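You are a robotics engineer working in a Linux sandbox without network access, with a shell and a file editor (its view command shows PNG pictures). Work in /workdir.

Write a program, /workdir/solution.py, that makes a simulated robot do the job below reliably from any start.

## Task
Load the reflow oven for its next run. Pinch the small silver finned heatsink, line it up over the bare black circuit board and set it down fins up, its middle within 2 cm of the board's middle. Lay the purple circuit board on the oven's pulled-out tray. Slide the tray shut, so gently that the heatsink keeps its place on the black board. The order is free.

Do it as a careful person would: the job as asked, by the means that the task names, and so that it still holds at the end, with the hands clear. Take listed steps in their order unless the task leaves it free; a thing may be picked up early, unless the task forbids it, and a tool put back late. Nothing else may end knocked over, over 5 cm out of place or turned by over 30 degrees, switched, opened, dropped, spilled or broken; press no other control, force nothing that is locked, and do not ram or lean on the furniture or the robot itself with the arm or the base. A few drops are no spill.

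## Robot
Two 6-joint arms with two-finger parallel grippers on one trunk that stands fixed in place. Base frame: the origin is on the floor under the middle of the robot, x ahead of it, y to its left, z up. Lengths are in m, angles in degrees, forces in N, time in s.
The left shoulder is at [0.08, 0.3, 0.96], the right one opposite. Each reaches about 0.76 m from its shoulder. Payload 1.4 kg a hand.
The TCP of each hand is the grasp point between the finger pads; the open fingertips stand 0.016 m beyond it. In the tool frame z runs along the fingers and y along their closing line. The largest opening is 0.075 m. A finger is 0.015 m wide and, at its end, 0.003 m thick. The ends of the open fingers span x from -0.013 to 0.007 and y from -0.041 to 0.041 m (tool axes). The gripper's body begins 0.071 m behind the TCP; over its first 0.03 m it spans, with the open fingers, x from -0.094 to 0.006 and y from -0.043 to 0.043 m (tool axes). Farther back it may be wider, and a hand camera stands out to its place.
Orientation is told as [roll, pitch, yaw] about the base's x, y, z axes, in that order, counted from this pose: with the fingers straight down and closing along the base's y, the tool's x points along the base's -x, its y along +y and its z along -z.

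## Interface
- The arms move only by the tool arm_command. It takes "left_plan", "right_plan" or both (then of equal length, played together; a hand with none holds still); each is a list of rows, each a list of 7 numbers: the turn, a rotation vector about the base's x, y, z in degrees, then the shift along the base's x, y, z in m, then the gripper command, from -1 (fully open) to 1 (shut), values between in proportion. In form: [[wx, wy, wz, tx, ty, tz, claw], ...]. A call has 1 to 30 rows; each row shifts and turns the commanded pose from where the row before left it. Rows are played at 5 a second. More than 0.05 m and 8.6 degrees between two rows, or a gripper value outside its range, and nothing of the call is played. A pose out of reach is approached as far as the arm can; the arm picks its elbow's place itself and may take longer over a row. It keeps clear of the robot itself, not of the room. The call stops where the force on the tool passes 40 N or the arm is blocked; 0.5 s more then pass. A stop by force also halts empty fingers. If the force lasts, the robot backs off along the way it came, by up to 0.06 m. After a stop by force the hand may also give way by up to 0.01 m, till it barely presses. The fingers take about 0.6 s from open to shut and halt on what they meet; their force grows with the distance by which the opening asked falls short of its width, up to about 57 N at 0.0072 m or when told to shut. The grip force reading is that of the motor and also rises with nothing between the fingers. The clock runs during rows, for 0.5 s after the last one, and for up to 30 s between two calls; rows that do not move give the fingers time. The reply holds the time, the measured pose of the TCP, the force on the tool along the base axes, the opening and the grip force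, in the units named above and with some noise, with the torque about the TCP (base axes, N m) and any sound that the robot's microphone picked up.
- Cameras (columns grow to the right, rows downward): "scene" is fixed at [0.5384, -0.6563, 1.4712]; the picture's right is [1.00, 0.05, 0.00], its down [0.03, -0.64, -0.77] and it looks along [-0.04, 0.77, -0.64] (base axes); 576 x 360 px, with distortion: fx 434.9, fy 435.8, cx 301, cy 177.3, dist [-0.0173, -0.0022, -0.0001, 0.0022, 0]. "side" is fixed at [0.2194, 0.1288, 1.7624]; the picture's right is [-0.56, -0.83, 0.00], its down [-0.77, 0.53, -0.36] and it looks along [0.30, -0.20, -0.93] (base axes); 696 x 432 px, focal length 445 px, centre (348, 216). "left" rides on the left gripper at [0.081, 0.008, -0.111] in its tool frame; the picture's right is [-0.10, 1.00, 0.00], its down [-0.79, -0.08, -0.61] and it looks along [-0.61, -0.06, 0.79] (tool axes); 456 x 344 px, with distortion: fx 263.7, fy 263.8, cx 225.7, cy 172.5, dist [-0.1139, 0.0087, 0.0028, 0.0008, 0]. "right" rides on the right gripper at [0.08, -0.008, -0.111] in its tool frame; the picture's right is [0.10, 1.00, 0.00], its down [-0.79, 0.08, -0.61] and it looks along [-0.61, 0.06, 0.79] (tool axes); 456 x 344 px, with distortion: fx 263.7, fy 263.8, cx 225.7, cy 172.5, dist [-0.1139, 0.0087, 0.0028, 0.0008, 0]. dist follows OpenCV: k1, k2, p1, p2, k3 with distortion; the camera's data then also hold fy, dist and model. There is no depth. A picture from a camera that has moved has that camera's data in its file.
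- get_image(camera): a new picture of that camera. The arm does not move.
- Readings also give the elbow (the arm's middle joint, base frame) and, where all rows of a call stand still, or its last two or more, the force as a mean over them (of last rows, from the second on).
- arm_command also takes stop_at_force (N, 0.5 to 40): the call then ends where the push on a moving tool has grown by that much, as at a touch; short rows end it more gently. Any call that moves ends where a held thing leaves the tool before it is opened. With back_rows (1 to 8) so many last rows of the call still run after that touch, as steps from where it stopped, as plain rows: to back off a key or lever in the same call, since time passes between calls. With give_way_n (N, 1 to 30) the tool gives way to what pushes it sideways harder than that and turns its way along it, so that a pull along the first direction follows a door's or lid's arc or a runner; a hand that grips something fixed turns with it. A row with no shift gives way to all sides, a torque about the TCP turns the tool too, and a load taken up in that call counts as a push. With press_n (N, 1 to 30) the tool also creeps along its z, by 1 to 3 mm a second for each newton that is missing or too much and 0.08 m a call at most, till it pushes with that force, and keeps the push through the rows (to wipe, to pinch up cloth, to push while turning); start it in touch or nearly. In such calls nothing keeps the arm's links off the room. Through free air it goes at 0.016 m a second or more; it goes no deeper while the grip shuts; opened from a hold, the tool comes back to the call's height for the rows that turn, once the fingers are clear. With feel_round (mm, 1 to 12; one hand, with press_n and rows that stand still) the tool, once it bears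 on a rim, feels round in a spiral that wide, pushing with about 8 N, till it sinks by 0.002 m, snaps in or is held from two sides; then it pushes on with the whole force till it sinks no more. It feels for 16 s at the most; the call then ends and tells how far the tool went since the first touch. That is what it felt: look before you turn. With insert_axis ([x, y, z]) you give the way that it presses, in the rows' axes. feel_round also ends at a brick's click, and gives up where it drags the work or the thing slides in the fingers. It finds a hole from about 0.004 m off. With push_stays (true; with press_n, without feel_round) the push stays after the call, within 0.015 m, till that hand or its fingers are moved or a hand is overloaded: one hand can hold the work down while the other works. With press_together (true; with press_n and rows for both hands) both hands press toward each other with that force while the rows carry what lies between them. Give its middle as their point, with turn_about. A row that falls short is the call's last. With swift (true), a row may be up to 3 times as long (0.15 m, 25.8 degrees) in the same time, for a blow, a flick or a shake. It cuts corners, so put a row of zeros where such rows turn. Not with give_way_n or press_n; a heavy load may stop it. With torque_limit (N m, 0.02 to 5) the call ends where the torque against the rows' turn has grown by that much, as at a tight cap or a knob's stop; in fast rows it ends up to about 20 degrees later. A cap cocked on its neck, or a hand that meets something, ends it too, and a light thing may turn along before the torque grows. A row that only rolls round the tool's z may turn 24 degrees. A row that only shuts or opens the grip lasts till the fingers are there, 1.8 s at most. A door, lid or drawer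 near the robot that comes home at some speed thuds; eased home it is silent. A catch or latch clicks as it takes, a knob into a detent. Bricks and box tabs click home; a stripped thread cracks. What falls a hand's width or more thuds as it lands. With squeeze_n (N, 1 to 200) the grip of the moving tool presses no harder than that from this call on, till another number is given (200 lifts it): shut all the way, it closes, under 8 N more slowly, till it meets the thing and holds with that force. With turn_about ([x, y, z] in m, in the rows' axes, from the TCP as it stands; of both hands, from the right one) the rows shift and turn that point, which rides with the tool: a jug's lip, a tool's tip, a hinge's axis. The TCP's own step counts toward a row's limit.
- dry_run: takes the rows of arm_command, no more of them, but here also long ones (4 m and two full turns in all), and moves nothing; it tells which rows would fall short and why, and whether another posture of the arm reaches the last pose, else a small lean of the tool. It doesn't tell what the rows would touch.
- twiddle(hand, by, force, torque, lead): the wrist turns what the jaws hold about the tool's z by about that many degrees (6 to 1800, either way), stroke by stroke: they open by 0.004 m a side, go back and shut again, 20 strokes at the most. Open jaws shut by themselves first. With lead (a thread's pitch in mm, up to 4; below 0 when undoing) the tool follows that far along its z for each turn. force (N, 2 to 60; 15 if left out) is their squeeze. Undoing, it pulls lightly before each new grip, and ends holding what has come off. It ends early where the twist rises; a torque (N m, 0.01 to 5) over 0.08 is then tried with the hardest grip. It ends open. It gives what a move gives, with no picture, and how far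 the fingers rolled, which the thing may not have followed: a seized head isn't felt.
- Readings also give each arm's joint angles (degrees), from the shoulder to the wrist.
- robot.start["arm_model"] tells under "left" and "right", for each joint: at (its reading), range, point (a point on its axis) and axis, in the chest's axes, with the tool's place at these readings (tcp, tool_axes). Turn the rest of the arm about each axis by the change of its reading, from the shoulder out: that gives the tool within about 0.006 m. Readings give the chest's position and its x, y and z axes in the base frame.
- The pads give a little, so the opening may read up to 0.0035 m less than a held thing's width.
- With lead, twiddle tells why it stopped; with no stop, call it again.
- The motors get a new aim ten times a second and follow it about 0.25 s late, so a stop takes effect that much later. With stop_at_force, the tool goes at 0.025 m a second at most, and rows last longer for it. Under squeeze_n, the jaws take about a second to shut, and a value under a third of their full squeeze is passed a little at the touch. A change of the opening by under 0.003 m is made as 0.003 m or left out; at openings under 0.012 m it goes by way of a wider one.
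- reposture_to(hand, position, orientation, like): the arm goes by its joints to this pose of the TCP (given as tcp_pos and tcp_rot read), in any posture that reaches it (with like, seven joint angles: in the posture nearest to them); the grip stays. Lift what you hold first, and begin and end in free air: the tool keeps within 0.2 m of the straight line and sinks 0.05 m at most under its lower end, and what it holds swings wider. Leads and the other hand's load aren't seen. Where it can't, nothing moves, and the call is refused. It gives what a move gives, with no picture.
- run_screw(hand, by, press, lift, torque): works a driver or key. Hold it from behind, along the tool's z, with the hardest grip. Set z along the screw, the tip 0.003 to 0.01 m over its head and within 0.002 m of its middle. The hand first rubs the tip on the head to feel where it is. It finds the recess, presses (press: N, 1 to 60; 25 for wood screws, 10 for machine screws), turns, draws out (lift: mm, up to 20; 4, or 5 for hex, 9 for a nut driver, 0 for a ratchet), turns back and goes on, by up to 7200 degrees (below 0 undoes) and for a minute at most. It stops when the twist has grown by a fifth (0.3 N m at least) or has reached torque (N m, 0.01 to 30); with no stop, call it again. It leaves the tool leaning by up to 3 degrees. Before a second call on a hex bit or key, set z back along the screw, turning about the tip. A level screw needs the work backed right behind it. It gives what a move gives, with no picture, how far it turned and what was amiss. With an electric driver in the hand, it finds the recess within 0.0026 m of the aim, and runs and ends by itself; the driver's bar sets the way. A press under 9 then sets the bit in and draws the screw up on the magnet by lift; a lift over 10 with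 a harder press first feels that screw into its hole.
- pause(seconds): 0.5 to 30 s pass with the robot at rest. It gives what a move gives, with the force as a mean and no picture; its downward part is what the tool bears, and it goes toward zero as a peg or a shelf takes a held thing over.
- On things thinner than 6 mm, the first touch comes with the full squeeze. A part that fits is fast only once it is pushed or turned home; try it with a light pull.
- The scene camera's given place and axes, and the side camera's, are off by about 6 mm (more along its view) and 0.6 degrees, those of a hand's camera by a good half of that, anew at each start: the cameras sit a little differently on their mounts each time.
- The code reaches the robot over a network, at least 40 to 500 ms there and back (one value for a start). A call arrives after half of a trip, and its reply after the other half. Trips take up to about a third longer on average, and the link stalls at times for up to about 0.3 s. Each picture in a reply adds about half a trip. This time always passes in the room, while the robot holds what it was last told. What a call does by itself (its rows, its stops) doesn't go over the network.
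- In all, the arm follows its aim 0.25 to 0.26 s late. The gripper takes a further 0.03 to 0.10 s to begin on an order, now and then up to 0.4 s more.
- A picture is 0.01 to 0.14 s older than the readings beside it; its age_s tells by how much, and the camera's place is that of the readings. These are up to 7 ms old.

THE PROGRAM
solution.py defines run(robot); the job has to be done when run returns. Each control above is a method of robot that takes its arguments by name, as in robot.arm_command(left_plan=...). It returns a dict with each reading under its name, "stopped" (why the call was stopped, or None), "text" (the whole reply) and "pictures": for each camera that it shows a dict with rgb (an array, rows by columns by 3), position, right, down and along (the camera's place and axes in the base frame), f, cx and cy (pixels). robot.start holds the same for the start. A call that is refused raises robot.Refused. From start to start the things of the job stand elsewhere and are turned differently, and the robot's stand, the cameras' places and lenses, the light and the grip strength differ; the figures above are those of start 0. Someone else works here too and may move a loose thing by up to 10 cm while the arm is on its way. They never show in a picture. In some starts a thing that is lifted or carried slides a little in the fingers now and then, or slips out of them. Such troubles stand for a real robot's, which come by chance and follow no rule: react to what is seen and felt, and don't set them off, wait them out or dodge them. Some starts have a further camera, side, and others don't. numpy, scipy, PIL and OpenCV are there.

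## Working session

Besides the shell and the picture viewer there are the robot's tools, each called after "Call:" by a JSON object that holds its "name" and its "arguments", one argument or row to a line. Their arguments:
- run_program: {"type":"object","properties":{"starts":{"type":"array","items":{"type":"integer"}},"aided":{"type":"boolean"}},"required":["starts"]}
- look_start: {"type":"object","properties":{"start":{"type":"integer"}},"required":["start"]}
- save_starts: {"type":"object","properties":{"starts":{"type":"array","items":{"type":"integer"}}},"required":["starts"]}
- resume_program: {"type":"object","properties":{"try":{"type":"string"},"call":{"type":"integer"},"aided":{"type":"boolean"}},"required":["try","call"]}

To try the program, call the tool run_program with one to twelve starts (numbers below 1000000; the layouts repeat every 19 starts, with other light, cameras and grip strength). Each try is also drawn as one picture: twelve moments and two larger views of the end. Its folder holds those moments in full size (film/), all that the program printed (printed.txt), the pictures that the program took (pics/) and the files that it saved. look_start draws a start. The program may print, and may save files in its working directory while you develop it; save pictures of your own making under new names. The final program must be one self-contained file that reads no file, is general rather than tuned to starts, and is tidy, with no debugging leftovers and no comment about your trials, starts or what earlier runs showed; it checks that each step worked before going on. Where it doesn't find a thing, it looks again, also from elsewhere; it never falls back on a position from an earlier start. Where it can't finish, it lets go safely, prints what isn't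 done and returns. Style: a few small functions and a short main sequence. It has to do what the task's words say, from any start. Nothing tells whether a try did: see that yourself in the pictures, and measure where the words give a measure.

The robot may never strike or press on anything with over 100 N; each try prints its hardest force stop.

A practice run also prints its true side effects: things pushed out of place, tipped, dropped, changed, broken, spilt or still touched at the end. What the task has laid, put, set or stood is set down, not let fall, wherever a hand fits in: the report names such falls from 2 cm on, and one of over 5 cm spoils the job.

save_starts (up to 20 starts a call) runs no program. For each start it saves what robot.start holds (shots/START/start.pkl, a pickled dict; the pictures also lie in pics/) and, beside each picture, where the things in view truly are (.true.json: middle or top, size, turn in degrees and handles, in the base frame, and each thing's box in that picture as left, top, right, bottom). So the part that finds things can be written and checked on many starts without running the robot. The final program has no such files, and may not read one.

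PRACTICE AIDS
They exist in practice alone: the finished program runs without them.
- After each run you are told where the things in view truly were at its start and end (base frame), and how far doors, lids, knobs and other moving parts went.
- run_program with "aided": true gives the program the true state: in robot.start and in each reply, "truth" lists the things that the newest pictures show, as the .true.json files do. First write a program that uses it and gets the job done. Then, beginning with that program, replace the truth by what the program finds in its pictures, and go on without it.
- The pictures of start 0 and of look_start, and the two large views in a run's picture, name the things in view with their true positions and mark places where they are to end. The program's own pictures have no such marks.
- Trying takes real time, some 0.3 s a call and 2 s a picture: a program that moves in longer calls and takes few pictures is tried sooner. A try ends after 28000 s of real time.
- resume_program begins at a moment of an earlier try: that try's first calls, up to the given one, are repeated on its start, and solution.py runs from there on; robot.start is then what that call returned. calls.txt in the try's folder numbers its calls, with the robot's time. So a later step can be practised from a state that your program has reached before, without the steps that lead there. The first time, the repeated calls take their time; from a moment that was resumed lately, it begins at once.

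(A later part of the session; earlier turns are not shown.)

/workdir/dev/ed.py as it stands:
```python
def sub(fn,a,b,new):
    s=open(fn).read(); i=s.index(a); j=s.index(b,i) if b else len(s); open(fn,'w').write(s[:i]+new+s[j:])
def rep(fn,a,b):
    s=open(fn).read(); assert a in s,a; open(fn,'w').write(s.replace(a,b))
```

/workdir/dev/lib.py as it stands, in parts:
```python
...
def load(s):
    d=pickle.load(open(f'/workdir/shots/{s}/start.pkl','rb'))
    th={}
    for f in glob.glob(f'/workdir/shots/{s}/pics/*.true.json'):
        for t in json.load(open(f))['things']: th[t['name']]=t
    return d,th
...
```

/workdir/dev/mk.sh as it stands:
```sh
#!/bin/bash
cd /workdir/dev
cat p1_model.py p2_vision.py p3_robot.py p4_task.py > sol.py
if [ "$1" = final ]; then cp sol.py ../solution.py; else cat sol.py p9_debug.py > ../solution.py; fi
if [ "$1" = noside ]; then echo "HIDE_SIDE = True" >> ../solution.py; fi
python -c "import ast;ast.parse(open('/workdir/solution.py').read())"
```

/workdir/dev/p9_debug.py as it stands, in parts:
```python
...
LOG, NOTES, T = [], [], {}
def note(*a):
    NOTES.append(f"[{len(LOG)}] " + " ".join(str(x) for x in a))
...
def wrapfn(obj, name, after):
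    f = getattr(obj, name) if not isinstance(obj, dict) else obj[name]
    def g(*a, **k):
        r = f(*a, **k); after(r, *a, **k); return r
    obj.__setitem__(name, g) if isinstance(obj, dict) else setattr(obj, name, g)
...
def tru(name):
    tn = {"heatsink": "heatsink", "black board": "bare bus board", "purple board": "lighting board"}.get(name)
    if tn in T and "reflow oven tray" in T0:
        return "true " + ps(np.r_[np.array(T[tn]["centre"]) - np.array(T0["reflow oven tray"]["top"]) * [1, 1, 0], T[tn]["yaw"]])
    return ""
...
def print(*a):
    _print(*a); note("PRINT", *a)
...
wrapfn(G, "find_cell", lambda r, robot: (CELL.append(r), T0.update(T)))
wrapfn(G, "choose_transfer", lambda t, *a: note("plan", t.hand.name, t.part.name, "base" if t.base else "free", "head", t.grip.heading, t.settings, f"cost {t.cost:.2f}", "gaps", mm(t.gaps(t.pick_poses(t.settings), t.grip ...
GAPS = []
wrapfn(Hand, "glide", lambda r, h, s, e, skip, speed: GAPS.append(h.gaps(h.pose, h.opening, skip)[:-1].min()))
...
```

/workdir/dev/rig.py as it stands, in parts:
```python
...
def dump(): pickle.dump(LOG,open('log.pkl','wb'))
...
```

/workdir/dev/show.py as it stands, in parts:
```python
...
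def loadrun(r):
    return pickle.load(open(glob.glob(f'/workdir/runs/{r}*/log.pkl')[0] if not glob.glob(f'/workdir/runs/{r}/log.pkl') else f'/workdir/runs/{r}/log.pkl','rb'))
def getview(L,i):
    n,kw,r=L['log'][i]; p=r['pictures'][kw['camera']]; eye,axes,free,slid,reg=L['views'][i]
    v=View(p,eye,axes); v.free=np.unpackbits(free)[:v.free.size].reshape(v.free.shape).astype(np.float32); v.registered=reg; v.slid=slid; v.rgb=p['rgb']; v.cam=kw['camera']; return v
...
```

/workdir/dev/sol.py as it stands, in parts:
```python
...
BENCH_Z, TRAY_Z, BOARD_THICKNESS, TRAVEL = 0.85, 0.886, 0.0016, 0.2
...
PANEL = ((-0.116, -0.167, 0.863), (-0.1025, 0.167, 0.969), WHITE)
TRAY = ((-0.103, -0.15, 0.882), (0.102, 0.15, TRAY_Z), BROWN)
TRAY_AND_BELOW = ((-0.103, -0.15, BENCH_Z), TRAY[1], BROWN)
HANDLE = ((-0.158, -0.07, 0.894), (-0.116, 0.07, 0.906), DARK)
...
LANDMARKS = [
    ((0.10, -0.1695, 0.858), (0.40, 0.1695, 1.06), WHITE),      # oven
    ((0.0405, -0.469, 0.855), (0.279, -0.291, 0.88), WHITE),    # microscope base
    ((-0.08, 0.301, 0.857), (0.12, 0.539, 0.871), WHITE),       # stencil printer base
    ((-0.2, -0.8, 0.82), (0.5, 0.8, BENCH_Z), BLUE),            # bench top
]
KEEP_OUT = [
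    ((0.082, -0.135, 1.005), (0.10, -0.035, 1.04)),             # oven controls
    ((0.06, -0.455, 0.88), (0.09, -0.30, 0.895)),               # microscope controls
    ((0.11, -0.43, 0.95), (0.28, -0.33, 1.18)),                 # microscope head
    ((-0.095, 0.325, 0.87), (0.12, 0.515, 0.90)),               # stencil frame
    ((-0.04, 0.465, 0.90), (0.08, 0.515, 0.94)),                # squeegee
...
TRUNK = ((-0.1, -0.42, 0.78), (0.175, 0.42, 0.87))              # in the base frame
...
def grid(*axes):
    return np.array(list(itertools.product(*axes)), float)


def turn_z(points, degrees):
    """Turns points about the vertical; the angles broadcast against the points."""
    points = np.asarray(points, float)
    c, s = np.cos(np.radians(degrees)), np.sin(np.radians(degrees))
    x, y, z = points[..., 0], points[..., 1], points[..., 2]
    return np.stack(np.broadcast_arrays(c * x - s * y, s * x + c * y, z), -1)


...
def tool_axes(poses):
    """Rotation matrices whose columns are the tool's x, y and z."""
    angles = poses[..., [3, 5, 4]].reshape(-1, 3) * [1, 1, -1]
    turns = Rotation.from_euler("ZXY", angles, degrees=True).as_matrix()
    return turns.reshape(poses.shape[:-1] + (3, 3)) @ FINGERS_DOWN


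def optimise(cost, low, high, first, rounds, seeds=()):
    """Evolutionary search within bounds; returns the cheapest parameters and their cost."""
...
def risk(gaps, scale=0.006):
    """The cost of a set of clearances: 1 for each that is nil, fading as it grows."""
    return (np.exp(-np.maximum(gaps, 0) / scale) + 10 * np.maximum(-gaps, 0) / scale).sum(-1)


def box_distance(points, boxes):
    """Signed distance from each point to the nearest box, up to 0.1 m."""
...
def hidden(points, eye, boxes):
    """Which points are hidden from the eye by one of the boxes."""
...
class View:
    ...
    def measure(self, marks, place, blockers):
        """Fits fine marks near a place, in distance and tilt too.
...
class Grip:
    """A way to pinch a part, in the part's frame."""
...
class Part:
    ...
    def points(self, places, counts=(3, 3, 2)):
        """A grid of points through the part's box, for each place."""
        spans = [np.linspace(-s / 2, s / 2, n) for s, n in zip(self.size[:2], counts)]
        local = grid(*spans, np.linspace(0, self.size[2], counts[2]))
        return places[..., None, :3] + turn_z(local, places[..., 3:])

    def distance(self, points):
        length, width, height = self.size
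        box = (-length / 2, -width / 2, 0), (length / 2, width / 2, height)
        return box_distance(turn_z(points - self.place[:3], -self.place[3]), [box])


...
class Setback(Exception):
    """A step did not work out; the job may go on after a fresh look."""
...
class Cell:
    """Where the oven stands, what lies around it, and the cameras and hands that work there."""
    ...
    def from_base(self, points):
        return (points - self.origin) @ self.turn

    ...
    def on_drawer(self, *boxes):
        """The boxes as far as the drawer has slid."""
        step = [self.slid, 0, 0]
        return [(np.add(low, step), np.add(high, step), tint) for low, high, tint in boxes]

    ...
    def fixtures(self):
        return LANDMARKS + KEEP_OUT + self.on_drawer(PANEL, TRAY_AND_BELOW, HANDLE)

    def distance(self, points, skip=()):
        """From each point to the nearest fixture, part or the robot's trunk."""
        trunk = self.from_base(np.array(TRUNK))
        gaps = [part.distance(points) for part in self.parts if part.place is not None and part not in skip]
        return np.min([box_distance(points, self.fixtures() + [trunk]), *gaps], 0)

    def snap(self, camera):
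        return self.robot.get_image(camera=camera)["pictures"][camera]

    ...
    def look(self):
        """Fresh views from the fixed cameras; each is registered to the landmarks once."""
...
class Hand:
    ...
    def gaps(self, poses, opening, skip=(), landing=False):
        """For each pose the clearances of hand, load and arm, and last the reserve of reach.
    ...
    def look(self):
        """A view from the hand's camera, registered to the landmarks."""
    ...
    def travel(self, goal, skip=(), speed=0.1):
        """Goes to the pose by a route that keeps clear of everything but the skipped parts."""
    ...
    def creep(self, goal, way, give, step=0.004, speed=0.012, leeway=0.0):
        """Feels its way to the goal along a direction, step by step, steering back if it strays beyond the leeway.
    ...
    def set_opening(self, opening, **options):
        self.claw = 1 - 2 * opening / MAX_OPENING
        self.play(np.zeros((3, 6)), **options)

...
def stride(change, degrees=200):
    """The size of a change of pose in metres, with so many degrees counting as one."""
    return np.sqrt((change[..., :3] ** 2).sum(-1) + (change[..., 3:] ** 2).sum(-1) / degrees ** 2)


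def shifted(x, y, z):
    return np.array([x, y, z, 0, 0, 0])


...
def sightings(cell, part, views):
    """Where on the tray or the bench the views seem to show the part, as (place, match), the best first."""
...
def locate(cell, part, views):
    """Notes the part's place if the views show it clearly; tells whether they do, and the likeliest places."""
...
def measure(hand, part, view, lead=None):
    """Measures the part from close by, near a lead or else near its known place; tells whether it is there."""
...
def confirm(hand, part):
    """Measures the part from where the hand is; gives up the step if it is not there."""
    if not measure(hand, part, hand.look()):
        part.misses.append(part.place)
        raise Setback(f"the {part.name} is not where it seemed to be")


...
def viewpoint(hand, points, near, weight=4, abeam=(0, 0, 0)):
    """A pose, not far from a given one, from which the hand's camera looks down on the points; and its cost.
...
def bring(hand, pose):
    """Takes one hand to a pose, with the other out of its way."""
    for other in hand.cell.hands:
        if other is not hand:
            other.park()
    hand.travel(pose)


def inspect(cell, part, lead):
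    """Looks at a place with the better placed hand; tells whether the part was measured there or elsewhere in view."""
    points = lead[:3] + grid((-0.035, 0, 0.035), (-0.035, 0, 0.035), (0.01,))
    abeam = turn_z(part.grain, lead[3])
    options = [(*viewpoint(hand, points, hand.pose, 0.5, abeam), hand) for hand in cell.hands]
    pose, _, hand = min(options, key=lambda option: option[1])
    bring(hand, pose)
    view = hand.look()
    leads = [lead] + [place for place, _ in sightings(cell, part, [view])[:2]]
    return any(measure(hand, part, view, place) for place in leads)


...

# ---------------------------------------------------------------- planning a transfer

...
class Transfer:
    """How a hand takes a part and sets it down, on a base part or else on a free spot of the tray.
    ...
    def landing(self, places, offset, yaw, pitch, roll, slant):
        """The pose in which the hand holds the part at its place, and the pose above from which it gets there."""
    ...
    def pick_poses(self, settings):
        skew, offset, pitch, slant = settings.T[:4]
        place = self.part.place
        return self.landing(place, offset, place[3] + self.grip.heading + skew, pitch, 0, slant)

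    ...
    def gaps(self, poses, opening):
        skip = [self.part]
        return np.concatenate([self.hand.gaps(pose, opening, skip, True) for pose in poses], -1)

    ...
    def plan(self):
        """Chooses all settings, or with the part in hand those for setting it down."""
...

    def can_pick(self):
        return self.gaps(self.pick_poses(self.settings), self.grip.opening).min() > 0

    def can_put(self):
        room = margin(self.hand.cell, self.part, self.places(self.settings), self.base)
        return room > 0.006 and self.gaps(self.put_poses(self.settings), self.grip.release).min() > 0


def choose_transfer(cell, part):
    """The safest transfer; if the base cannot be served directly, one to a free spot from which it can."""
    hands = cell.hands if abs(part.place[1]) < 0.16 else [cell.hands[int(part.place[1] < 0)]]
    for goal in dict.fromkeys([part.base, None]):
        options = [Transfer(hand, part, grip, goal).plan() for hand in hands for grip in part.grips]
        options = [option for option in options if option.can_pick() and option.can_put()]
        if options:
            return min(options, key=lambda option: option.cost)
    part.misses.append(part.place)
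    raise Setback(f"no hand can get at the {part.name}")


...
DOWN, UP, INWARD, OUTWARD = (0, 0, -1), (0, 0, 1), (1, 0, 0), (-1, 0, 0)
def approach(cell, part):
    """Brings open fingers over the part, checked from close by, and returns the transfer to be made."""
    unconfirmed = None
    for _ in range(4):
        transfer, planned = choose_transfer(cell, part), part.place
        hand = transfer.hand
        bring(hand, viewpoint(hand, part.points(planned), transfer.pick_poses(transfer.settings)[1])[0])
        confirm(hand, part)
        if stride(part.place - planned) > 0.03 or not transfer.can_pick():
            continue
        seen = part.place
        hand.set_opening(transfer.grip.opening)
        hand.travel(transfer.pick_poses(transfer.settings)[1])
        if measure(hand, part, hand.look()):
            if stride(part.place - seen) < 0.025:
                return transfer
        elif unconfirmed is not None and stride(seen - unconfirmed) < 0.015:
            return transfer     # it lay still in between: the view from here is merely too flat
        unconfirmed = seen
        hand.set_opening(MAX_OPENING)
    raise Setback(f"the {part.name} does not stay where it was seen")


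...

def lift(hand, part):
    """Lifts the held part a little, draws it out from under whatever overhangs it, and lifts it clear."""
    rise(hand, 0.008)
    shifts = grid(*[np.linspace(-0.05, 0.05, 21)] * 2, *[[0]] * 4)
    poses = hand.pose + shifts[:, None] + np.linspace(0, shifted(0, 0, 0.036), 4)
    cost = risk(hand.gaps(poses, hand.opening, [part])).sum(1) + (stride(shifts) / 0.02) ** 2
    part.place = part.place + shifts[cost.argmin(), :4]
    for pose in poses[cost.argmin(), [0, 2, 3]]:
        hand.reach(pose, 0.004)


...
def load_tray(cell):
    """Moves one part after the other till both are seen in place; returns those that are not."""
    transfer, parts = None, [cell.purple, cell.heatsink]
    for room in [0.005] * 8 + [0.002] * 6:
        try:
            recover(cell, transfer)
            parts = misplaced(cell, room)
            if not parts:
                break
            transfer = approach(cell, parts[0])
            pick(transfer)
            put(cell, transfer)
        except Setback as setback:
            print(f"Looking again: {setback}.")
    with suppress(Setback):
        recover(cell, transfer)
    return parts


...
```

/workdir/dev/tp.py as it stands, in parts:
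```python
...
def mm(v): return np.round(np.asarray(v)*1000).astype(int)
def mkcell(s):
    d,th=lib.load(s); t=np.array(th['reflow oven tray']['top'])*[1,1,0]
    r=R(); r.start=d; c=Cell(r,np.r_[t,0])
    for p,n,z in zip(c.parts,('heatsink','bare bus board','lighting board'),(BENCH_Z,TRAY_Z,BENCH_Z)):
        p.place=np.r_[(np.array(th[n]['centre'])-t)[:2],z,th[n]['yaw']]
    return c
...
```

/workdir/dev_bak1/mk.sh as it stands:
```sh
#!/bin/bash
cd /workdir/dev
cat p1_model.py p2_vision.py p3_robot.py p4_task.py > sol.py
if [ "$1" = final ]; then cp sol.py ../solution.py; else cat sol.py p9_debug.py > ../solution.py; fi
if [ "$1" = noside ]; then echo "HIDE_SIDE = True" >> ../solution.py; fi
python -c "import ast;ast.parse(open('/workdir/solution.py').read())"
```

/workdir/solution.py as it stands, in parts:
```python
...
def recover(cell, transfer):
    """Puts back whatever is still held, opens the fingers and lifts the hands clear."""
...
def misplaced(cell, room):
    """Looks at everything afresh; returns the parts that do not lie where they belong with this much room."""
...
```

```bash
cd /workdir/dev && cat > mc.py <<'EOF'
import lib, sys, pickle
from sol import *
from tp import mkcell, mm
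from multiprocessing import Pool
def cases(n):
    rng=np.random.default_rng(1); out=[]; cells={s:mkcell(s) for s in range(19)}
    while len(out)<n:
        s=int(rng.integers(19)); c=cells[s]; k=int(rng.integers(2)); p=(c.purple,c.heatsink)[k]
        for _ in range(20):
            a,d=rng.uniform(0,2*np.pi),rng.uniform(.03,.1); pl=p.place+[d*np.cos(a),d*np.sin(a),0,0]
            pts=p.points(np.linspace(p.place,pl,5),(7,5,2))+[0,0,.0005]
            if box_distance(pts,LANDMARKS[:3]+KEEP_OUT+[PANEL]).min()>0.002 and pts[...,0].min()>-0.2:
                out.append((s,k,pl)); break
    return out
def one(a):
    s,k,pl=a; c=mkcell(s); p=(c.purple,c.heatsink)[k]
    if k: c.purple.place=None
    p.place=pl; ex=abs(p.points(pl)[:,1]).max()-.15
    hands=c.hands if abs(pl[1])<.16 else [c.hands[int(pl[1]<0)]]
    best=-1
    for h in hands:
        for g in p.grips:
            t=Transfer(h,p,g,None)
            S,_=optimise(t.pick_cost,[-15,0,0,0],[15,1.5*g.play,58,1],200,8)
            best=max(best,t.gaps(t.pick_poses(S),g.opening).min())
    return s,k,pl,ex,best
if __name__=='__main__':
    C=cases(500)
    with Pool(2) as P: R=P.map(one,C)
    pickle.dump(R,open('mc.pkl','wb'))
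    bad=[r for r in R if r[4]<0.002]
    print(len(bad),len(R))
    for s,k,pl,ex,b in sorted(bad,key=lambda r:(r[1],r[3])): print(s,'ph'[k],mm(pl[:2]),round(pl[3]),'exposed',mm(ex),'gap',mm(b))
EOF
time OMP_NUM_THREADS=1 python mc.py
```

```text
53 500
13 p [-23 108] -59 exposed 12 gap -12
13 p [  6 115] -59 exposed 19 gap -10
5 p [ 14 117] -139 exposed 19 gap -8
13 p [ 18 120] -59 exposed 24 gap -6
13 p [ -6 120] -59 exposed 24 gap -4
1 p [ -8 140] -165 exposed 30 gap -5
4 p [ 17 130] -104 exposed 31 gap -4
5 p [ -3 130] -139 exposed 32 gap -5
4 p [ 11 134] -104 exposed 35 gap 0
4 p [ -7 135] -104 exposed 36 gap 0
1 p [ 17 151] -165 exposed 41 gap -1
4 p [-40 142] -104 exposed 43 gap 1
5 p [ 10 143] -139 exposed 45 gap 1
13 p [ 29 142] -59 exposed 46 gap 0
8 p [-48 158] 84 exposed 56 gap -3
16 p [-46 153] 135 exposed 56 gap -9
8 p [-42 160] 84 exposed 58 gap -2
11 p [-30 165] 154 exposed 61 gap -14
16 p [ 24 160] 135 exposed 63 gap -4
16 p [-66 187] 135 exposed 90 gap -1
11 p [-67 195] 154 exposed 92 gap -1
16 p [-83 193] 135 exposed 96 gap 1
11 p [-63 212] 154 exposed 109 gap 1
11 p [-74 215] 154 exposed 112 gap 0
5 p [ 69 217] -139 exposed 119 gap -6
2 h [  0 -92] 63 exposed -26 gap -16
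2 h [-26 -93] 63 exposed -26 gap -17
18 h [  1 -98] 97 exposed -25 gap -15
18 h [ -59 -100] 97 exposed -23 gap -14
0 h [ -42 -107] 110 exposed -13 gap -17
2 h [  41 -112] 63 exposed -7 gap -16
2 h [ -13 -114] 63 exposed -4 gap -16
18 h [  20 -122] 97 exposed -1 gap -9
2 h [   4 -119] 63 exposed 0 gap -12
8 h [ -61 -121] -113 exposed 2 gap -6
2 h [ -24 -122] 63 exposed 4 gap -9
18 h [ -54 -128] 97 exposed 5 gap -7
2 h [  57 -129] 63 exposed 10 gap -9
18 h [ -64 -134] 97 exposed 11 gap -4
2 h [  -7 -131] 63 exposed 12 gap -8
2 h [  34 -141] 63 exposed 23 gap 0
18 h [  33 -154] 97 exposed 32 gap -17
18 h [ -76 -160] 97 exposed 37 gap 1
0 h [ -53 -158] 110 exposed 38 gap -13
18 h [  15 -164] 97 exposed 41 gap -2
0 h [ -55 -163] 110 exposed 43 gap -14
2 h [ -49 -165] 63 exposed 46 gap -1
0 h [ -61 -174] 110 exposed 54 gap -3
0 h [  38 -180] 110 exposed 60 gap 0
0 h [ -68 -184] 110 exposed 65 gap 0
18 h [  57 -189] 97 exposed 67 gap 0
10 h [   1 -191] 103 exposed 70 gap 2
0 h [ -59 -190] 110 exposed 70 gap -1
real	0m29.118s
user	0m55.728s
sys	0m0.313s
```

```bash
cd /workdir/dev && cat > mc2.py <<'EOF'
import lib, sys, pickle
from sol import *
import sol
from tp import mkcell, mm
from multiprocessing import Pool
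Cell.fixtures=lambda self: LANDMARKS + KEEP_OUT + self.on_drawer(PANEL, TRAY, HANDLE)
def one(a):
    s,k,pl,ex,_=a; c=mkcell(s); p=(c.purple,c.heatsink)[k]
    if k: c.purple.place=None
    p.place=pl
    hands=c.hands if abs(pl[1])<.16 else [c.hands[int(pl[1]<0)]]
    res=[]
    grips=list(p.grips); spans=[0.026,0.026,0.021,0.021] if k else [0.026,0.026,0.018,0.018]
    if not k:
        grips+=[Grip((0.0275,0.008,0),h,.01,.032,.004,.01) for h in (0,180)]+[Grip((0.033,0.008,0),h,.01,.032,.004,.01) for h in (45,-45,135,-135)]; spans+=[.008,.008,.002,.002,.002,.002]
    for gi,(g,sp) in enumerate(zip(grips,spans)):
      for h in hands:
            t=Transfer(h,p,g,None)
            def poses(S):
                skew,off,pitch,slant,roll=S.T
                return t.landing(pl,off,pl[3]+g.heading+skew,pitch,roll,slant)
            def cost(S): return risk(t.gaps(poses(S),g.opening))+.3*(S[...,0]/15)**2+.1*(S[...,1]/sp)**2+.2*(S[...,4]/10)**2
            S,_=optimise(cost,[-15,-sp,-35,-1,-10],[15,sp,58,1,10],300,8)
            res.append((t.gaps(poses(S),g.opening).min(),gi,h.name[0],S))
    b=max(res,key=lambda r:r[0]); b4=max([r for r in res if r[1]<4],key=lambda r:r[0])
    return f"{s} {'ph'[k]} {mm(pl[:2])} {pl[3]:.0f} exp {mm(ex)} gap {mm(b4[0])} g{b4[1]}{b4[2]} sk{b4[3][0]:.0f} off{b4[3][1]*1e3:.0f} pit{b4[3][2]:.0f} sl{b4[3][3]:.1f} ro{b4[3][4]:.0f}"+(f" | cap {mm(b[0])} g{b[1]}" if b[1]>3 else "")
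if __name__=='__main__':
    R=pickle.load(open('mc.pkl','rb')); bad=sorted([r for r in R if r[4]<0.002],key=lambda r:(r[1],r[3]))
    bad.append((13,0,np.array([-.041,.128,.85,-58]),.032,0))
    with Pool(2) as P: print("\n".join(P.map(one,bad)))
EOF
time OMP_NUM_THREADS=1 python mc2.py
```

```text
13 p [-23 108] -59 exp 12 gap 0 g0l sk3 off26 pit49 sl1.0 ro-9
13 p [  6 115] -59 exp 19 gap 1 g0l sk2 off26 pit43 sl1.0 ro3
5 p [ 14 117] -139 exp 19 gap 1 g2l sk-4 off18 pit42 sl1.0 ro-1
13 p [ 18 120] -59 exp 24 gap 0 g0l sk5 off26 pit43 sl0.5 ro4
13 p [ -6 120] -59 exp 24 gap 1 g0l sk3 off26 pit41 sl0.3 ro1
1 p [ -8 140] -165 exp 30 gap 9 g3l sk-7 off-18 pit-10 sl-0.3 ro-6
4 p [ 17 130] -104 exp 31 gap 3 g2l sk-15 off18 pit44 sl0.1 ro-10
5 p [ -3 130] -139 exp 32 gap 3 g2l sk-15 off18 pit31 sl0.5 ro8
4 p [ 11 134] -104 exp 35 gap 7 g2l sk-15 off18 pit41 sl0.1 ro-9
4 p [ -7 135] -104 exp 36 gap 7 g2l sk-15 off18 pit37 sl-0.4 ro-10
1 p [ 17 151] -165 exp 41 gap 11 g3l sk3 off-18 pit-14 sl-0.8 ro-7
4 p [-40 142] -104 exp 43 gap 10 g2l sk-10 off15 pit14 sl-0.5 ro-10
5 p [ 10 143] -139 exp 45 gap 10 g2l sk0 off18 pit33 sl0.9 ro2
13 p [ 29 142] -59 exp 46 gap 4 g0l sk12 off26 pit42 sl0.7 ro3
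8 p [-48 158] 84 exp 56 gap 14 g0l sk-4 off-26 pit-17 sl-0.7 ro-0 | cap 15 g4
16 p [-46 153] 135 exp 56 gap 1 g1l sk15 off-5 pit5 sl0.0 ro-10 | cap 3 g7
8 p [-42 160] 84 exp 58 gap 14 g0l sk-3 off-26 pit-15 sl-0.6 ro-1 | cap 15 g4
11 p [-30 165] 154 exp 61 gap 0 g1l sk6 off-9 pit32 sl0.1 ro-5 | cap 8 g7
16 p [ 24 160] 135 exp 63 gap 1 g0l sk-15 off-26 pit-11 sl-1.0 ro-8 | cap 14 g7
16 p [-66 187] 135 exp 90 gap 7 g3l sk15 off-18 pit-7 sl0.1 ro-7 | cap 15 g7
11 p [-67 195] 154 exp 92 gap 0 g1l sk-15 off26 pit50 sl0.9 ro-10 | cap 14 g7
16 p [-83 193] 135 exp 96 gap 13 g3l sk14 off-18 pit-8 sl0.2 ro-6 | cap 15 g7
11 p [-63 212] 154 exp 109 gap 9 g1l sk-14 off26 pit45 sl1.0 ro-10 | cap 12 g8
11 p [-74 215] 154 exp 112 gap 7 g1l sk-5 off26 pit58 sl1.0 ro-9 | cap 13 g8
5 p [ 69 217] -139 exp 119 gap 5 g1l sk-15 off6 pit39 sl0.5 ro-10 | cap 11 g8
2 h [  0 -92] 63 exp -26 gap 2 g1r sk15 off-26 pit-32 sl-0.7 ro-0
2 h [-26 -93] 63 exp -26 gap 0 g0r sk1 off-24 pit47 sl-0.4 ro6
18 h [  1 -98] 97 exp -25 gap 1 g1r sk-15 off-26 pit-30 sl-0.3 ro1
18 h [ -59 -100] 97 exp -23 gap 0 g3r sk-10 off-14 pit13 sl0.4 ro6
0 h [ -42 -107] 110 exp -13 gap 0 g3r sk-15 off0 pit26 sl-0.2 ro7
2 h [  41 -112] 63 exp -7 gap 2 g0r sk-15 off26 pit49 sl0.6 ro4
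2 h [ -13 -114] 63 exp -4 gap 1 g1r sk15 off-26 pit-32 sl-0.7 ro1
18 h [  20 -122] 97 exp -1 gap 1 g0r sk-15 off26 pit48 sl1.0 ro-7
2 h [   4 -119] 63 exp 0 gap 2 g0r sk6 off26 pit51 sl0.2 ro3
8 h [ -61 -121] -113 exp 2 gap 1 g2r sk4 off-12 pit6 sl-0.3 ro3
2 h [ -24 -122] 63 exp 4 gap 0 g0r sk3 off-15 pit46 sl-0.5 ro6
18 h [ -54 -128] 97 exp 5 gap 1 g3r sk-8 off-10 pit18 sl0.1 ro-4
2 h [  57 -129] 63 exp 10 gap 1 g0r sk-15 off26 pit50 sl0.7 ro5
18 h [ -64 -134] 97 exp 11 gap 0 g3r sk-7 off-14 pit14 sl0.0 ro6
2 h [  -7 -131] 63 exp 12 gap 2 g0r sk8 off26 pit49 sl1.0 ro4
2 h [  34 -141] 63 exp 23 gap 4 g1r sk15 off-26 pit-20 sl-0.7 ro10
18 h [  33 -154] 97 exp 32 gap 8 g0r sk-15 off26 pit46 sl0.1 ro-10
18 h [ -76 -160] 97 exp 37 gap 12 g1r sk0 off-26 pit-16 sl-0.6 ro3
0 h [ -53 -158] 110 exp 38 gap 2 g1r sk-15 off-26 pit-10 sl-0.1 ro10
18 h [  15 -164] 97 exp 41 gap 12 g1r sk-14 off-21 pit-13 sl-0.8 ro10
0 h [ -55 -163] 110 exp 43 gap 4 g1r sk-15 off-26 pit-9 sl-0.2 ro10
2 h [ -49 -165] 63 exp 46 gap 13 g1r sk15 off-26 pit-24 sl-1.0 ro-1
0 h [ -61 -174] 110 exp 54 gap 9 g1r sk-15 off-24 pit-10 sl-0.1 ro10
0 h [  38 -180] 110 exp 60 gap 6 g3r sk15 off21 pit47 sl0.4 ro8
0 h [ -68 -184] 110 exp 65 gap 11 g1r sk-12 off-9 pit-10 sl-0.3 ro10
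18 h [  57 -189] 97 exp 67 gap 8 g3r sk15 off21 pit41 sl0.8 ro9
10 h [   1 -191] 103 exp 70 gap 12 g1r sk-15 off0 pit-10 sl-0.5 ro10
0 h [ -59 -190] 110 exp 70 gap 9 g1r sk-15 off-16 pit-9 sl0.1 ro10
13 p [-41 128] -58 exp 32 gap 4 g1l sk-15 off-26 pit-18 sl-1.0 ro-5
real	0m10.988s
user	0m19.510s
sys	0m0.810s
```

```bash
cd /workdir/dev && python - <<'EOF'
from ed import *
rep('p3_robot.py','''        return LANDMARKS + KEEP_OUT + self.on_drawer(PANEL, TRAY_AND_BELOW, HANDLE)
''','''        return LANDMARKS + KEEP_OUT + self.on_drawer(PANEL, TRAY, HANDLE)
''')
rep('p3_robot.py','''        """From each point to the nearest fixture, part or the robot's trunk."""
        trunk = self.from_base(np.array(TRUNK))
        gaps = [part.distance(points) for part in self.parts if part.place is not None and part not in skip]
        return np.min([box_distance(points, self.fixtures() + [trunk]), *gaps], 0)
''','''        """From each point to the nearest fixture or part, the space under the tray, or the robot's trunk."""
        boxes = self.fixtures() + self.on_drawer(UNDER_TRAY) + [self.from_base(np.array(TRUNK))]
        gaps = [part.distance(points) for part in self.parts if part.place is not None and part not in skip]
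        return np.min([box_distance(points, boxes), *gaps], 0)
''')
rep('p1_model.py','TRAY_AND_BELOW =','UNDER_TRAY =')
EOF
./mk.sh; cat > ut.py <<'EOF'
import lib,sys,pickle
from sol import *
from show import loadrun,getview
from tp import mm
class R: pass
def ps(p): return f"{mm(p[:3])}{p[3]:.0f}"
L=loadrun(sys.argv[1]); r=R(); r.start=L['log'][0][2]; c=Cell(r,np.r_[L['origin'][0],0]); p=c.purple if sys.argv[2]=='p' else c.heatsink
true=np.array(eval(sys.argv[3]),float)
for i in sorted(L['views']):
    if not int(sys.argv[4])<=i<=int(sys.argv[5]): continue
    v=getview(L,i)
    S=sightings(c,p,[v])[:3]
    m,t,q=v.measure(p.details,true,c.fixtures()); d=true[:3]-v.eye
    vis=1-hidden(p.points(true,(7,5,1))+[0,0,.002],v.eye,c.fixtures()).mean()
    print(i+1,v.cam,f'dep{np.degrees(np.arcsin(-d[2]/np.linalg.norm(d))):.0f} d{np.linalg.norm(d)*100:.0f} vis{vis:.1f} q{q:.2f}',mm(m),'|',*[f'{ps(a)} {b:.2f};' for a,b in S])
EOF
python ut.py 012_start51 p "[-.041,.128,.85,-58]" 17 75
```

```text
18 left dep44 d21 vis0.3 q0.00 [-41 128 852] | [-42 140 850]14 0.23; [-16 144 850]6 0.20; [-56 183 850]-177 0.20;
22 left dep32 d54 vis0.3 q0.00 [-41 128 852] | [-36 132 850]-40 0.20; [-23 181 850]147 0.20; [-56 151 850]-51 0.17;
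23 right dep22 d72 vis0.0 q0.00 [-41 128 852] | [-108 -393  850]-122 0.13; [ -78 -377  850]-32 0.11; [-114 -366  850]-37 0.11;
24 scene dep48 d123 vis0.0 q0.00 [-41 128 852] | [-118 -352  850]58 0.14; [-111 -376  850]-39 0.14; [-118 -395  850]118 0.12;
28 left dep32 d27 vis0.8 q0.82 [-43 128 859] | [-39 120 850]-57 0.43; [-48 130 850]-62 0.40; [-44 136 850]4 0.29;
32 left dep38 d28 vis0.5 q0.94 [-36 123 847] | [-48 136 850]-57 0.29; [-48 142 850]8 0.29; [-71 135 850]23 0.29;
37 left dep49 d30 vis0.1 q0.00 [-41 128 852] | [ 41 -31 886]-118 0.27; [ 13  16 886]62 0.17; [ 52  24 886]-76 0.17;
41 left dep46 d22 vis0.0 q0.00 [-41 128 852] | [ 69 -18 886]83 0.06; [-103  304  850]41 0.05; [-80 319 850]121 0.05;
45 left dep25 d33 vis1.0 q0.63 [-42 133 856] | [-39 125 850]-57 0.55; [-49 142 850]-57 0.38; [-32 117 850]-55 0.36;
49 left dep31 d53 vis0.2 q0.00 [-41 128 852] | [-31 139 850]-14 0.20; [-22 144 850]0 0.19; [-25 182 850]150 0.19;
50 right dep22 d72 vis0.0 q0.00 [-41 128 852] | [-109 -393  850]-124 0.13; [ -78 -377  850]-32 0.11; [-115 -367  850]-34 0.11;
51 scene dep48 d123 vis0.0 q0.00 [-41 128 852] | [-111 -377  850]-40 0.15; [-119 -352  850]59 0.14; [-148 -366  850]148 0.12;
55 left dep30 d30 vis0.3 q0.00 [-41 128 852] | [-39 128 850]-58 0.28; [-43 142 850]5 0.24; [-64 186 850]-171 0.23;
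59 left dep22 d25 vis0.8 q0.70 [-43 127 854] | [-40 126 850]-60 0.51; [-53 143 850]-59 0.38; [-76 143 850]6 0.27;
65 left dep31 d53 vis0.3 q0.00 [-41 128 852] | [-34 135 850]-31 0.21; [-24 182 850]149 0.21; [-22 144 850]1 0.17;
66 right dep22 d72 vis0.0 q0.00 [-41 128 852] | [-109 -393  850]-124 0.13; [-108 -364  850]-24 0.12; [ -79 -377  850]-32 0.11;
67 scene dep48 d123 vis0.0 q0.00 [-41 128 852] | [-112 -376  850]-38 0.14; [-119 -352  850]58 0.14; [-135 -376  850]156 0.12;
73 left dep44 d29 vis0.0 q0.00 [-41 128 852] | [ 37 -22 886]29 0.19; [ 46 -19 886]167 0.18; [  2   3 886]-31 0.15;
```

```bash
cd /workdir/dev && python - <<'EOF'
from ed import *
sub('p4_task.py','def inspect(cell','# ---------------------------------------------------------------- planning','''def close_look(cell, part, place):
    """Looks at a place with the better placed hand; returns that hand and its view."""
    points = place[:3] + grid((-0.035, 0, 0.035), (-0.035, 0, 0.035), (0.01,))
    abeam = turn_z(part.grain, place[3])
    options = [(*viewpoint(hand, points, hand.pose, 0.5, abeam), hand) for hand in cell.hands]
    pose, _, hand = min(options, key=lambda option: option[1])
    bring(hand, pose)
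    return hand, hand.look()


def find(cell, part, views):
    """Finds the part in the given views; looks from close by if they leave doubt, or if it may be on its base."""
    clear, leads = locate(cell, part, views)
    if clear and (part.base is None or part.place[2] < TRAY_Z):
        return
    leads = [part.place] * 2 * (part.place is not None) + leads
    spots = [(0, y, TRAY_Z, 0) for y in (-0.07, 0.07)]
    if part.grips:
        spots += [(x, y, BENCH_Z, 0) for x, y in grid((-0.13, -0.02), (-0.4, -0.24, 0.24, 0.4))]
        spots += [(-0.01, y, BENCH_Z, 0) for y in (-0.14, 0.14)]
    leads += sorted(np.array(spots), key=lambda spot: sum(np.linalg.norm(spot[:2] - lead[:2]) for lead in leads))
    for count, lead in enumerate(leads):
        hand, view = close_look(cell, part, lead)
        hints = sightings(cell, part, [view])[:2]
        if any(measure(hand, part, view, place) for place in [lead] + [place for place, _ in hints]):
            return
        for place, quality in hints[:1]:
            fresh = all(np.linalg.norm(place[:3] - other[:3]) > 0.02 for other in leads[:count + 1])
            if fresh and quality > 0.6 * part.clear and len(leads) < 20:
                leads.insert(count + 1, place)
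    raise Setback(f"the {part.name} is nowhere to be seen")


''')
rep('p4_task.py','''    """The safest transfer; if the base cannot be served directly, one to a free spot from which it can."""
    hands = cell.hands if abs(part.place[1]) < 0.16 else [cell.hands[int(part.place[1] < 0)]]
    for goal in dict.fromkeys([part.base, None]):
        options = [Transfer(hand, part, grip, goal).plan() for hand in hands for grip in part.grips]
        options = [option for option in options if option.can_pick() and option.can_put()]
        if options:
            return min(options, key=lambda option: option.cost)
    part.misses.append(part.place)
    raise Setback(f"no hand can get at the {part.name}")
''','''    """The safest transfer, if any; if the base cannot be served directly, one to a free spot from which it can."""
    for goal in dict.fromkeys([part.base, None]):
        options = [Transfer(hand, part, grip, goal).plan() for hand in cell.hands_near(part) for grip in part.grips]
        options = [option for option in options if option.can_pick(0.003) and option.can_put()]
        if options:
            return min(options, key=lambda option: option.cost)
    return None


def plan_drag(hand, part):
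    """How shut fingers can bear on the part's top and draw it into the open: cost, pose and shift."""
    top = part.details[0][0]
    shifts = np.pad(turn_z([0.05, 0, 0], np.arange(0, 360, 15)), ((0, 0), (0, 3)))
    swept = part.points(part.place + np.linspace(0, 1, 4)[:, None] * shifts[:, None, :4], (5, 5, 1)) + [0, 0, 0.02]
    danger = risk(hand.cell.distance(swept, [part]), 0.02) + 100 * (-0.18 - swept[..., 0]).clip(0).sum(-1)
    shift, half = shifts[danger.sum(1).argmin()], np.array(part.size[:2]) / 2

    def pressing(settings):
        poses = np.pad(settings[..., 2:], [(0, 0)] * (settings.ndim - 1) + [(3, 0)])
        toe = tool_axes(poses) @ [-0.003, 0, 0.016] + 0.01 * np.tanh(poses[..., 4:5] / 6) * tool_axes(poses)[..., 0]
        spot = np.stack(np.broadcast_arrays(*settings.T[:2], top), -1)
        poses[..., :3] = part.place[:3] + turn_z(spot, part.place[3]) - toe
        return poses

    def gaps(settings):
        steps = np.array([shifted(0, 0, 0.04), 0 * shift, shift / 2, shift])
        return np.concatenate([hand.gaps(pressing(settings) + step, 0, [part], top < 0.01) for step in steps], -1)

    def cost(settings):
        return (risk(gaps(settings)) + 4 * risk(half - abs(settings[:, :2]))
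                + 0.2 * ((settings[:, 3:] / 30) ** 2).sum(1))

    reach = np.r_[half - 0.004, 130, 45, 45]
    settings, least = optimise(cost, -reach, reach, 1600, 16)
    return least if gaps(settings).min() > 0.002 else np.inf, pressing(settings), shift
''')
rep('p4_task.py','''    def can_pick(self):
        return self.gaps(self.pick_poses(self.settings), self.grip.opening).min() > 0
''','''    def can_pick(self, room=0):
        return self.gaps(self.pick_poses(self.settings), self.grip.opening).min() > room
''')
rep('p4_task.py','''        transfer, planned = choose_transfer(cell, part), part.place
        hand = transfer.hand
''','''        transfer, planned = choose_transfer(cell, part), part.place
        if transfer is None:
            drag(cell, part)
            raise Setback(f"the {part.name} had to be drawn into the open first")
        hand = transfer.hand
''')
rep('p4_task.py','''def lift(hand, part):''','''def drag(cell, part):
    """Draws a part that cannot be pinched where it lies out into the open, with the fingertips on its top."""
    cost, pose, _, hand = min([(*plan_drag(hand, part), hand) for hand in cell.hands_near(part)], key=lambda o: o[0])
    if cost < np.inf:
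        bring(hand, viewpoint(hand, part.points(part.place), pose + shifted(0, 0, 0.04), 1)[0])
        confirm(hand, part)
        cost, pose, shift = plan_drag(hand, part)
    if cost == np.inf:
        part.misses.append(part.place)
        raise Setback(f"no hand can get at the {part.name}")
    hand.set_opening(0, squeeze_n=10)
    hand.travel(pose + shifted(0, 0, 0.04))
    hand.look()
    hand.reach(pose + shifted(0, 0, 0.02))
    hand.creep(pose - shifted(0, 0, 0.015), DOWN, 0.008)
    hand.creep(hand.pose + shift, shift[:3] / stride(shift), 0.025, step=0.008, speed=0.02, leeway=0.02)
    part.place = part.place + shift[:4]


def lift(hand, part):''')
rep('p3_robot.py','''    def snap(self, camera):''','''    def hands_near(self, part):
        return [hand for hand in self.hands if hand.side * part.place[1] > -0.16]

    def snap(self, camera):''')
rep('p4_task.py','''            transfer = approach(cell, parts[0])
''','''            transfer = approach(cell, min(parts, key=lambda part: len(part.misses) // 2))
''')
rep('p9_debug.py','''lambda t, *a: note("plan",''','''lambda t, *a: note("plan none") if t is None else note("plan",''')
rep('p9_debug.py','''GAPS = []''','''wrapfn(G, "plan_drag", lambda r, h, p: note("dragplan", h.name, f"{r[0]:.2f}", ps(r[1]), mm(r[2][:2])))
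wrapfn(G, "drag", lambda r, c, p: note("dragged", ps(p.place), tru(p.name)))
GAPS = []''')
EOF
./mk.sh; cat > mc3.py <<'EOF'
import lib, sys, pickle,time
from sol import *
from tp import mkcell, mm
from multiprocessing import Pool
def one(a):
    s,k,pl,ex,_=a; c=mkcell(s); p=(c.purple,c.heatsink)[k]
    if k: c.purple.place=None
    p.place=pl; t0=time.time()
    cost,pose,shift,h=min([(*plan_drag(h,p),h) for h in c.hands_near(p)],key=lambda o:o[0])
    return f"{s} {'ph'[k]} {mm(pl[:2])} {pl[3]:.0f} exp {mm(ex)} {h.name[0]} c{cost:.1f} {mm(pose[:3])}{pose[3:].round()} {mm(shift[:2])} t{time.time()-t0:.1f}"
if __name__=='__main__':
    R=pickle.load(open('mc.pkl','rb')); bad=sorted([r for r in R if r[4]<0.002 and r[3]>0],key=lambda r:(r[1],r[3]))
    bad.append((13,0,np.array([-.041,.128,.85,-58]),.032,0))
    with Pool(2) as P: print("\n".join(P.map(one,bad[::2]+bad[-1:])))
EOF
OMP_NUM_THREADS=1 python mc3.py
```

```text
13 p [-23 108] -59 exp 12 l c8.5 [-25 164 866][ 13.  20. -33.] [ 0 50] t0.9
5 p [ 14 117] -139 exp 19 l c6.4 [ 25 168 867][  0.  28. -31.] [ 0 50] t0.9
13 p [ -6 120] -59 exp 24 l c4.9 [-11 169 867][  1.  29. -27.] [ 0 50] t0.9
4 p [ 17 130] -104 exp 31 l c3.0 [ 11 171 868][ 75.  10. -11.] [ 0 50] t0.9
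4 p [ 11 134] -104 exp 35 l c2.5 [  6 173 868][78. 11. -9.] [ 0 50] t0.9
1 p [ 17 151] -165 exp 41 l c2.2 [ 30 175 868][ 68.  12. -14.] [ 0 50] t0.9
5 p [ 10 143] -139 exp 45 l c2.5 [ 19 177 868][ -8.  31. -17.] [ 0 50] t0.8
8 p [-48 158] 84 exp 56 l c1.5 [-43 185 869][  4.  15. -11.] [ 0 50] t0.9
8 p [-42 160] 84 exp 58 l c1.5 [-38 186 869][ 1. 16. -9.] [ 0 50] t0.9
16 p [ 24 160] 135 exp 63 l c1.5 [ 10 183 869][79. 14. -9.] [ 0 50] t0.4
11 p [-67 195] 154 exp 92 l c1.6 [-56 200 869][ 24.  20. -13.] [-13  48] t0.4
11 p [-63 212] 154 exp 109 l c1.3 [-75 223 869][-22.  24.  -5.] [-35  35] t0.4
5 p [ 69 217] -139 exp 119 l c1.8 [ 53 218 868][  7.  36. -12.] [-48  13] t0.4
8 h [ -61 -121] -113 exp 2 l cinf [ -84 -137  886][-72.  40.  33.] [  0 -50] t0.8
18 h [ -54 -128] 97 exp 5 l cinf [ -79 -151  885][-78.  32.  42.] [  0 -50] t0.8
18 h [ -64 -134] 97 exp 11 l cinf [ -84 -155  886][-74.  38.  35.] [  0 -50] t0.8
2 h [  34 -141] 63 exp 23 r c3.2 [  28 -165  887][-70.  11.  25.] [  0 -50] t0.8
18 h [ -76 -160] 97 exp 37 r c1.5 [ -71 -175  888][-21.   6.  17.] [ 13 -48] t0.4
18 h [  15 -164] 97 exp 41 r c1.0 [  11 -176  888][-80.   8.  21.] [  0 -50] t0.4
2 h [ -49 -165] 63 exp 46 r c0.9 [ -51 -177  888][-18.  10.  20.] [  0 -50] t0.4
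0 h [  38 -180] 110 exp 60 r c0.9 [  30 -184  886][-84.  11.  33.] [  0 -50] t0.4
18 h [  57 -189] 97 exp 67 r c0.8 [  50 -193  887][-86.  10.  28.] [-43 -25] t0.4
0 h [ -59 -190] 110 exp 70 r c0.7 [ -60 -197  888][-40.  10.  21.] [-25 -43] t0.4
13 p [-41 128] -58 exp 32 l c3.5 [-45 173 868][ 16.  18. -23.] [ 0 50] t0.8
```

```bash
cd /workdir/dev && cat > pre_under.py <<'EOF'

_load_tray = load_tray
def load_tray(cell):
    misplaced(cell, 0.005)
    part = min((cell.purple, cell.heatsink), key=lambda p: abs(p.place[1]) + 0.3 * (p.place[0] < -0.08))
    hand = cell.hands_near(part)[0]
    bring(hand, viewpoint(hand, part.points(part.place), hand.pose, 0.5)[0]); confirm(hand, part)
    old = part.place; ex = abs(part.points(old)[:, 1]).max() - 0.15
    delta = shifted(0, -hand.side * (ex - EXPOSE[part is cell.heatsink]), 0)
    part.place = old + delta[:4]; cost, pose, _ = plan_drag(hand, part); part.place = old
    pose = pose - delta
    hand.set_opening(0, squeeze_n=10)
    hand.travel(pose + shifted(0, 0, 0.04)); hand.look(); hand.reach(pose + shifted(0, 0, 0.02))
    hand.creep(pose - shifted(0, 0, 0.015), DOWN, 0.008)
    hand.creep(hand.pose + delta, delta[:3] / stride(delta), 0.025, step=0.008, speed=0.02, leeway=0.02)
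    recover(cell, None); hand.look()
    note("PRELUDE DONE", part.name, ps(old), "wanted", ps(old + delta[:4]), tru(part.name))
    return _load_tray(cell)
EXPOSE = 0.025, 0.02
EOF
./mk.sh; cat pre_under.py >> ../solution.py; cp ../solution.py sol013.py
```

```text
(no output)
```

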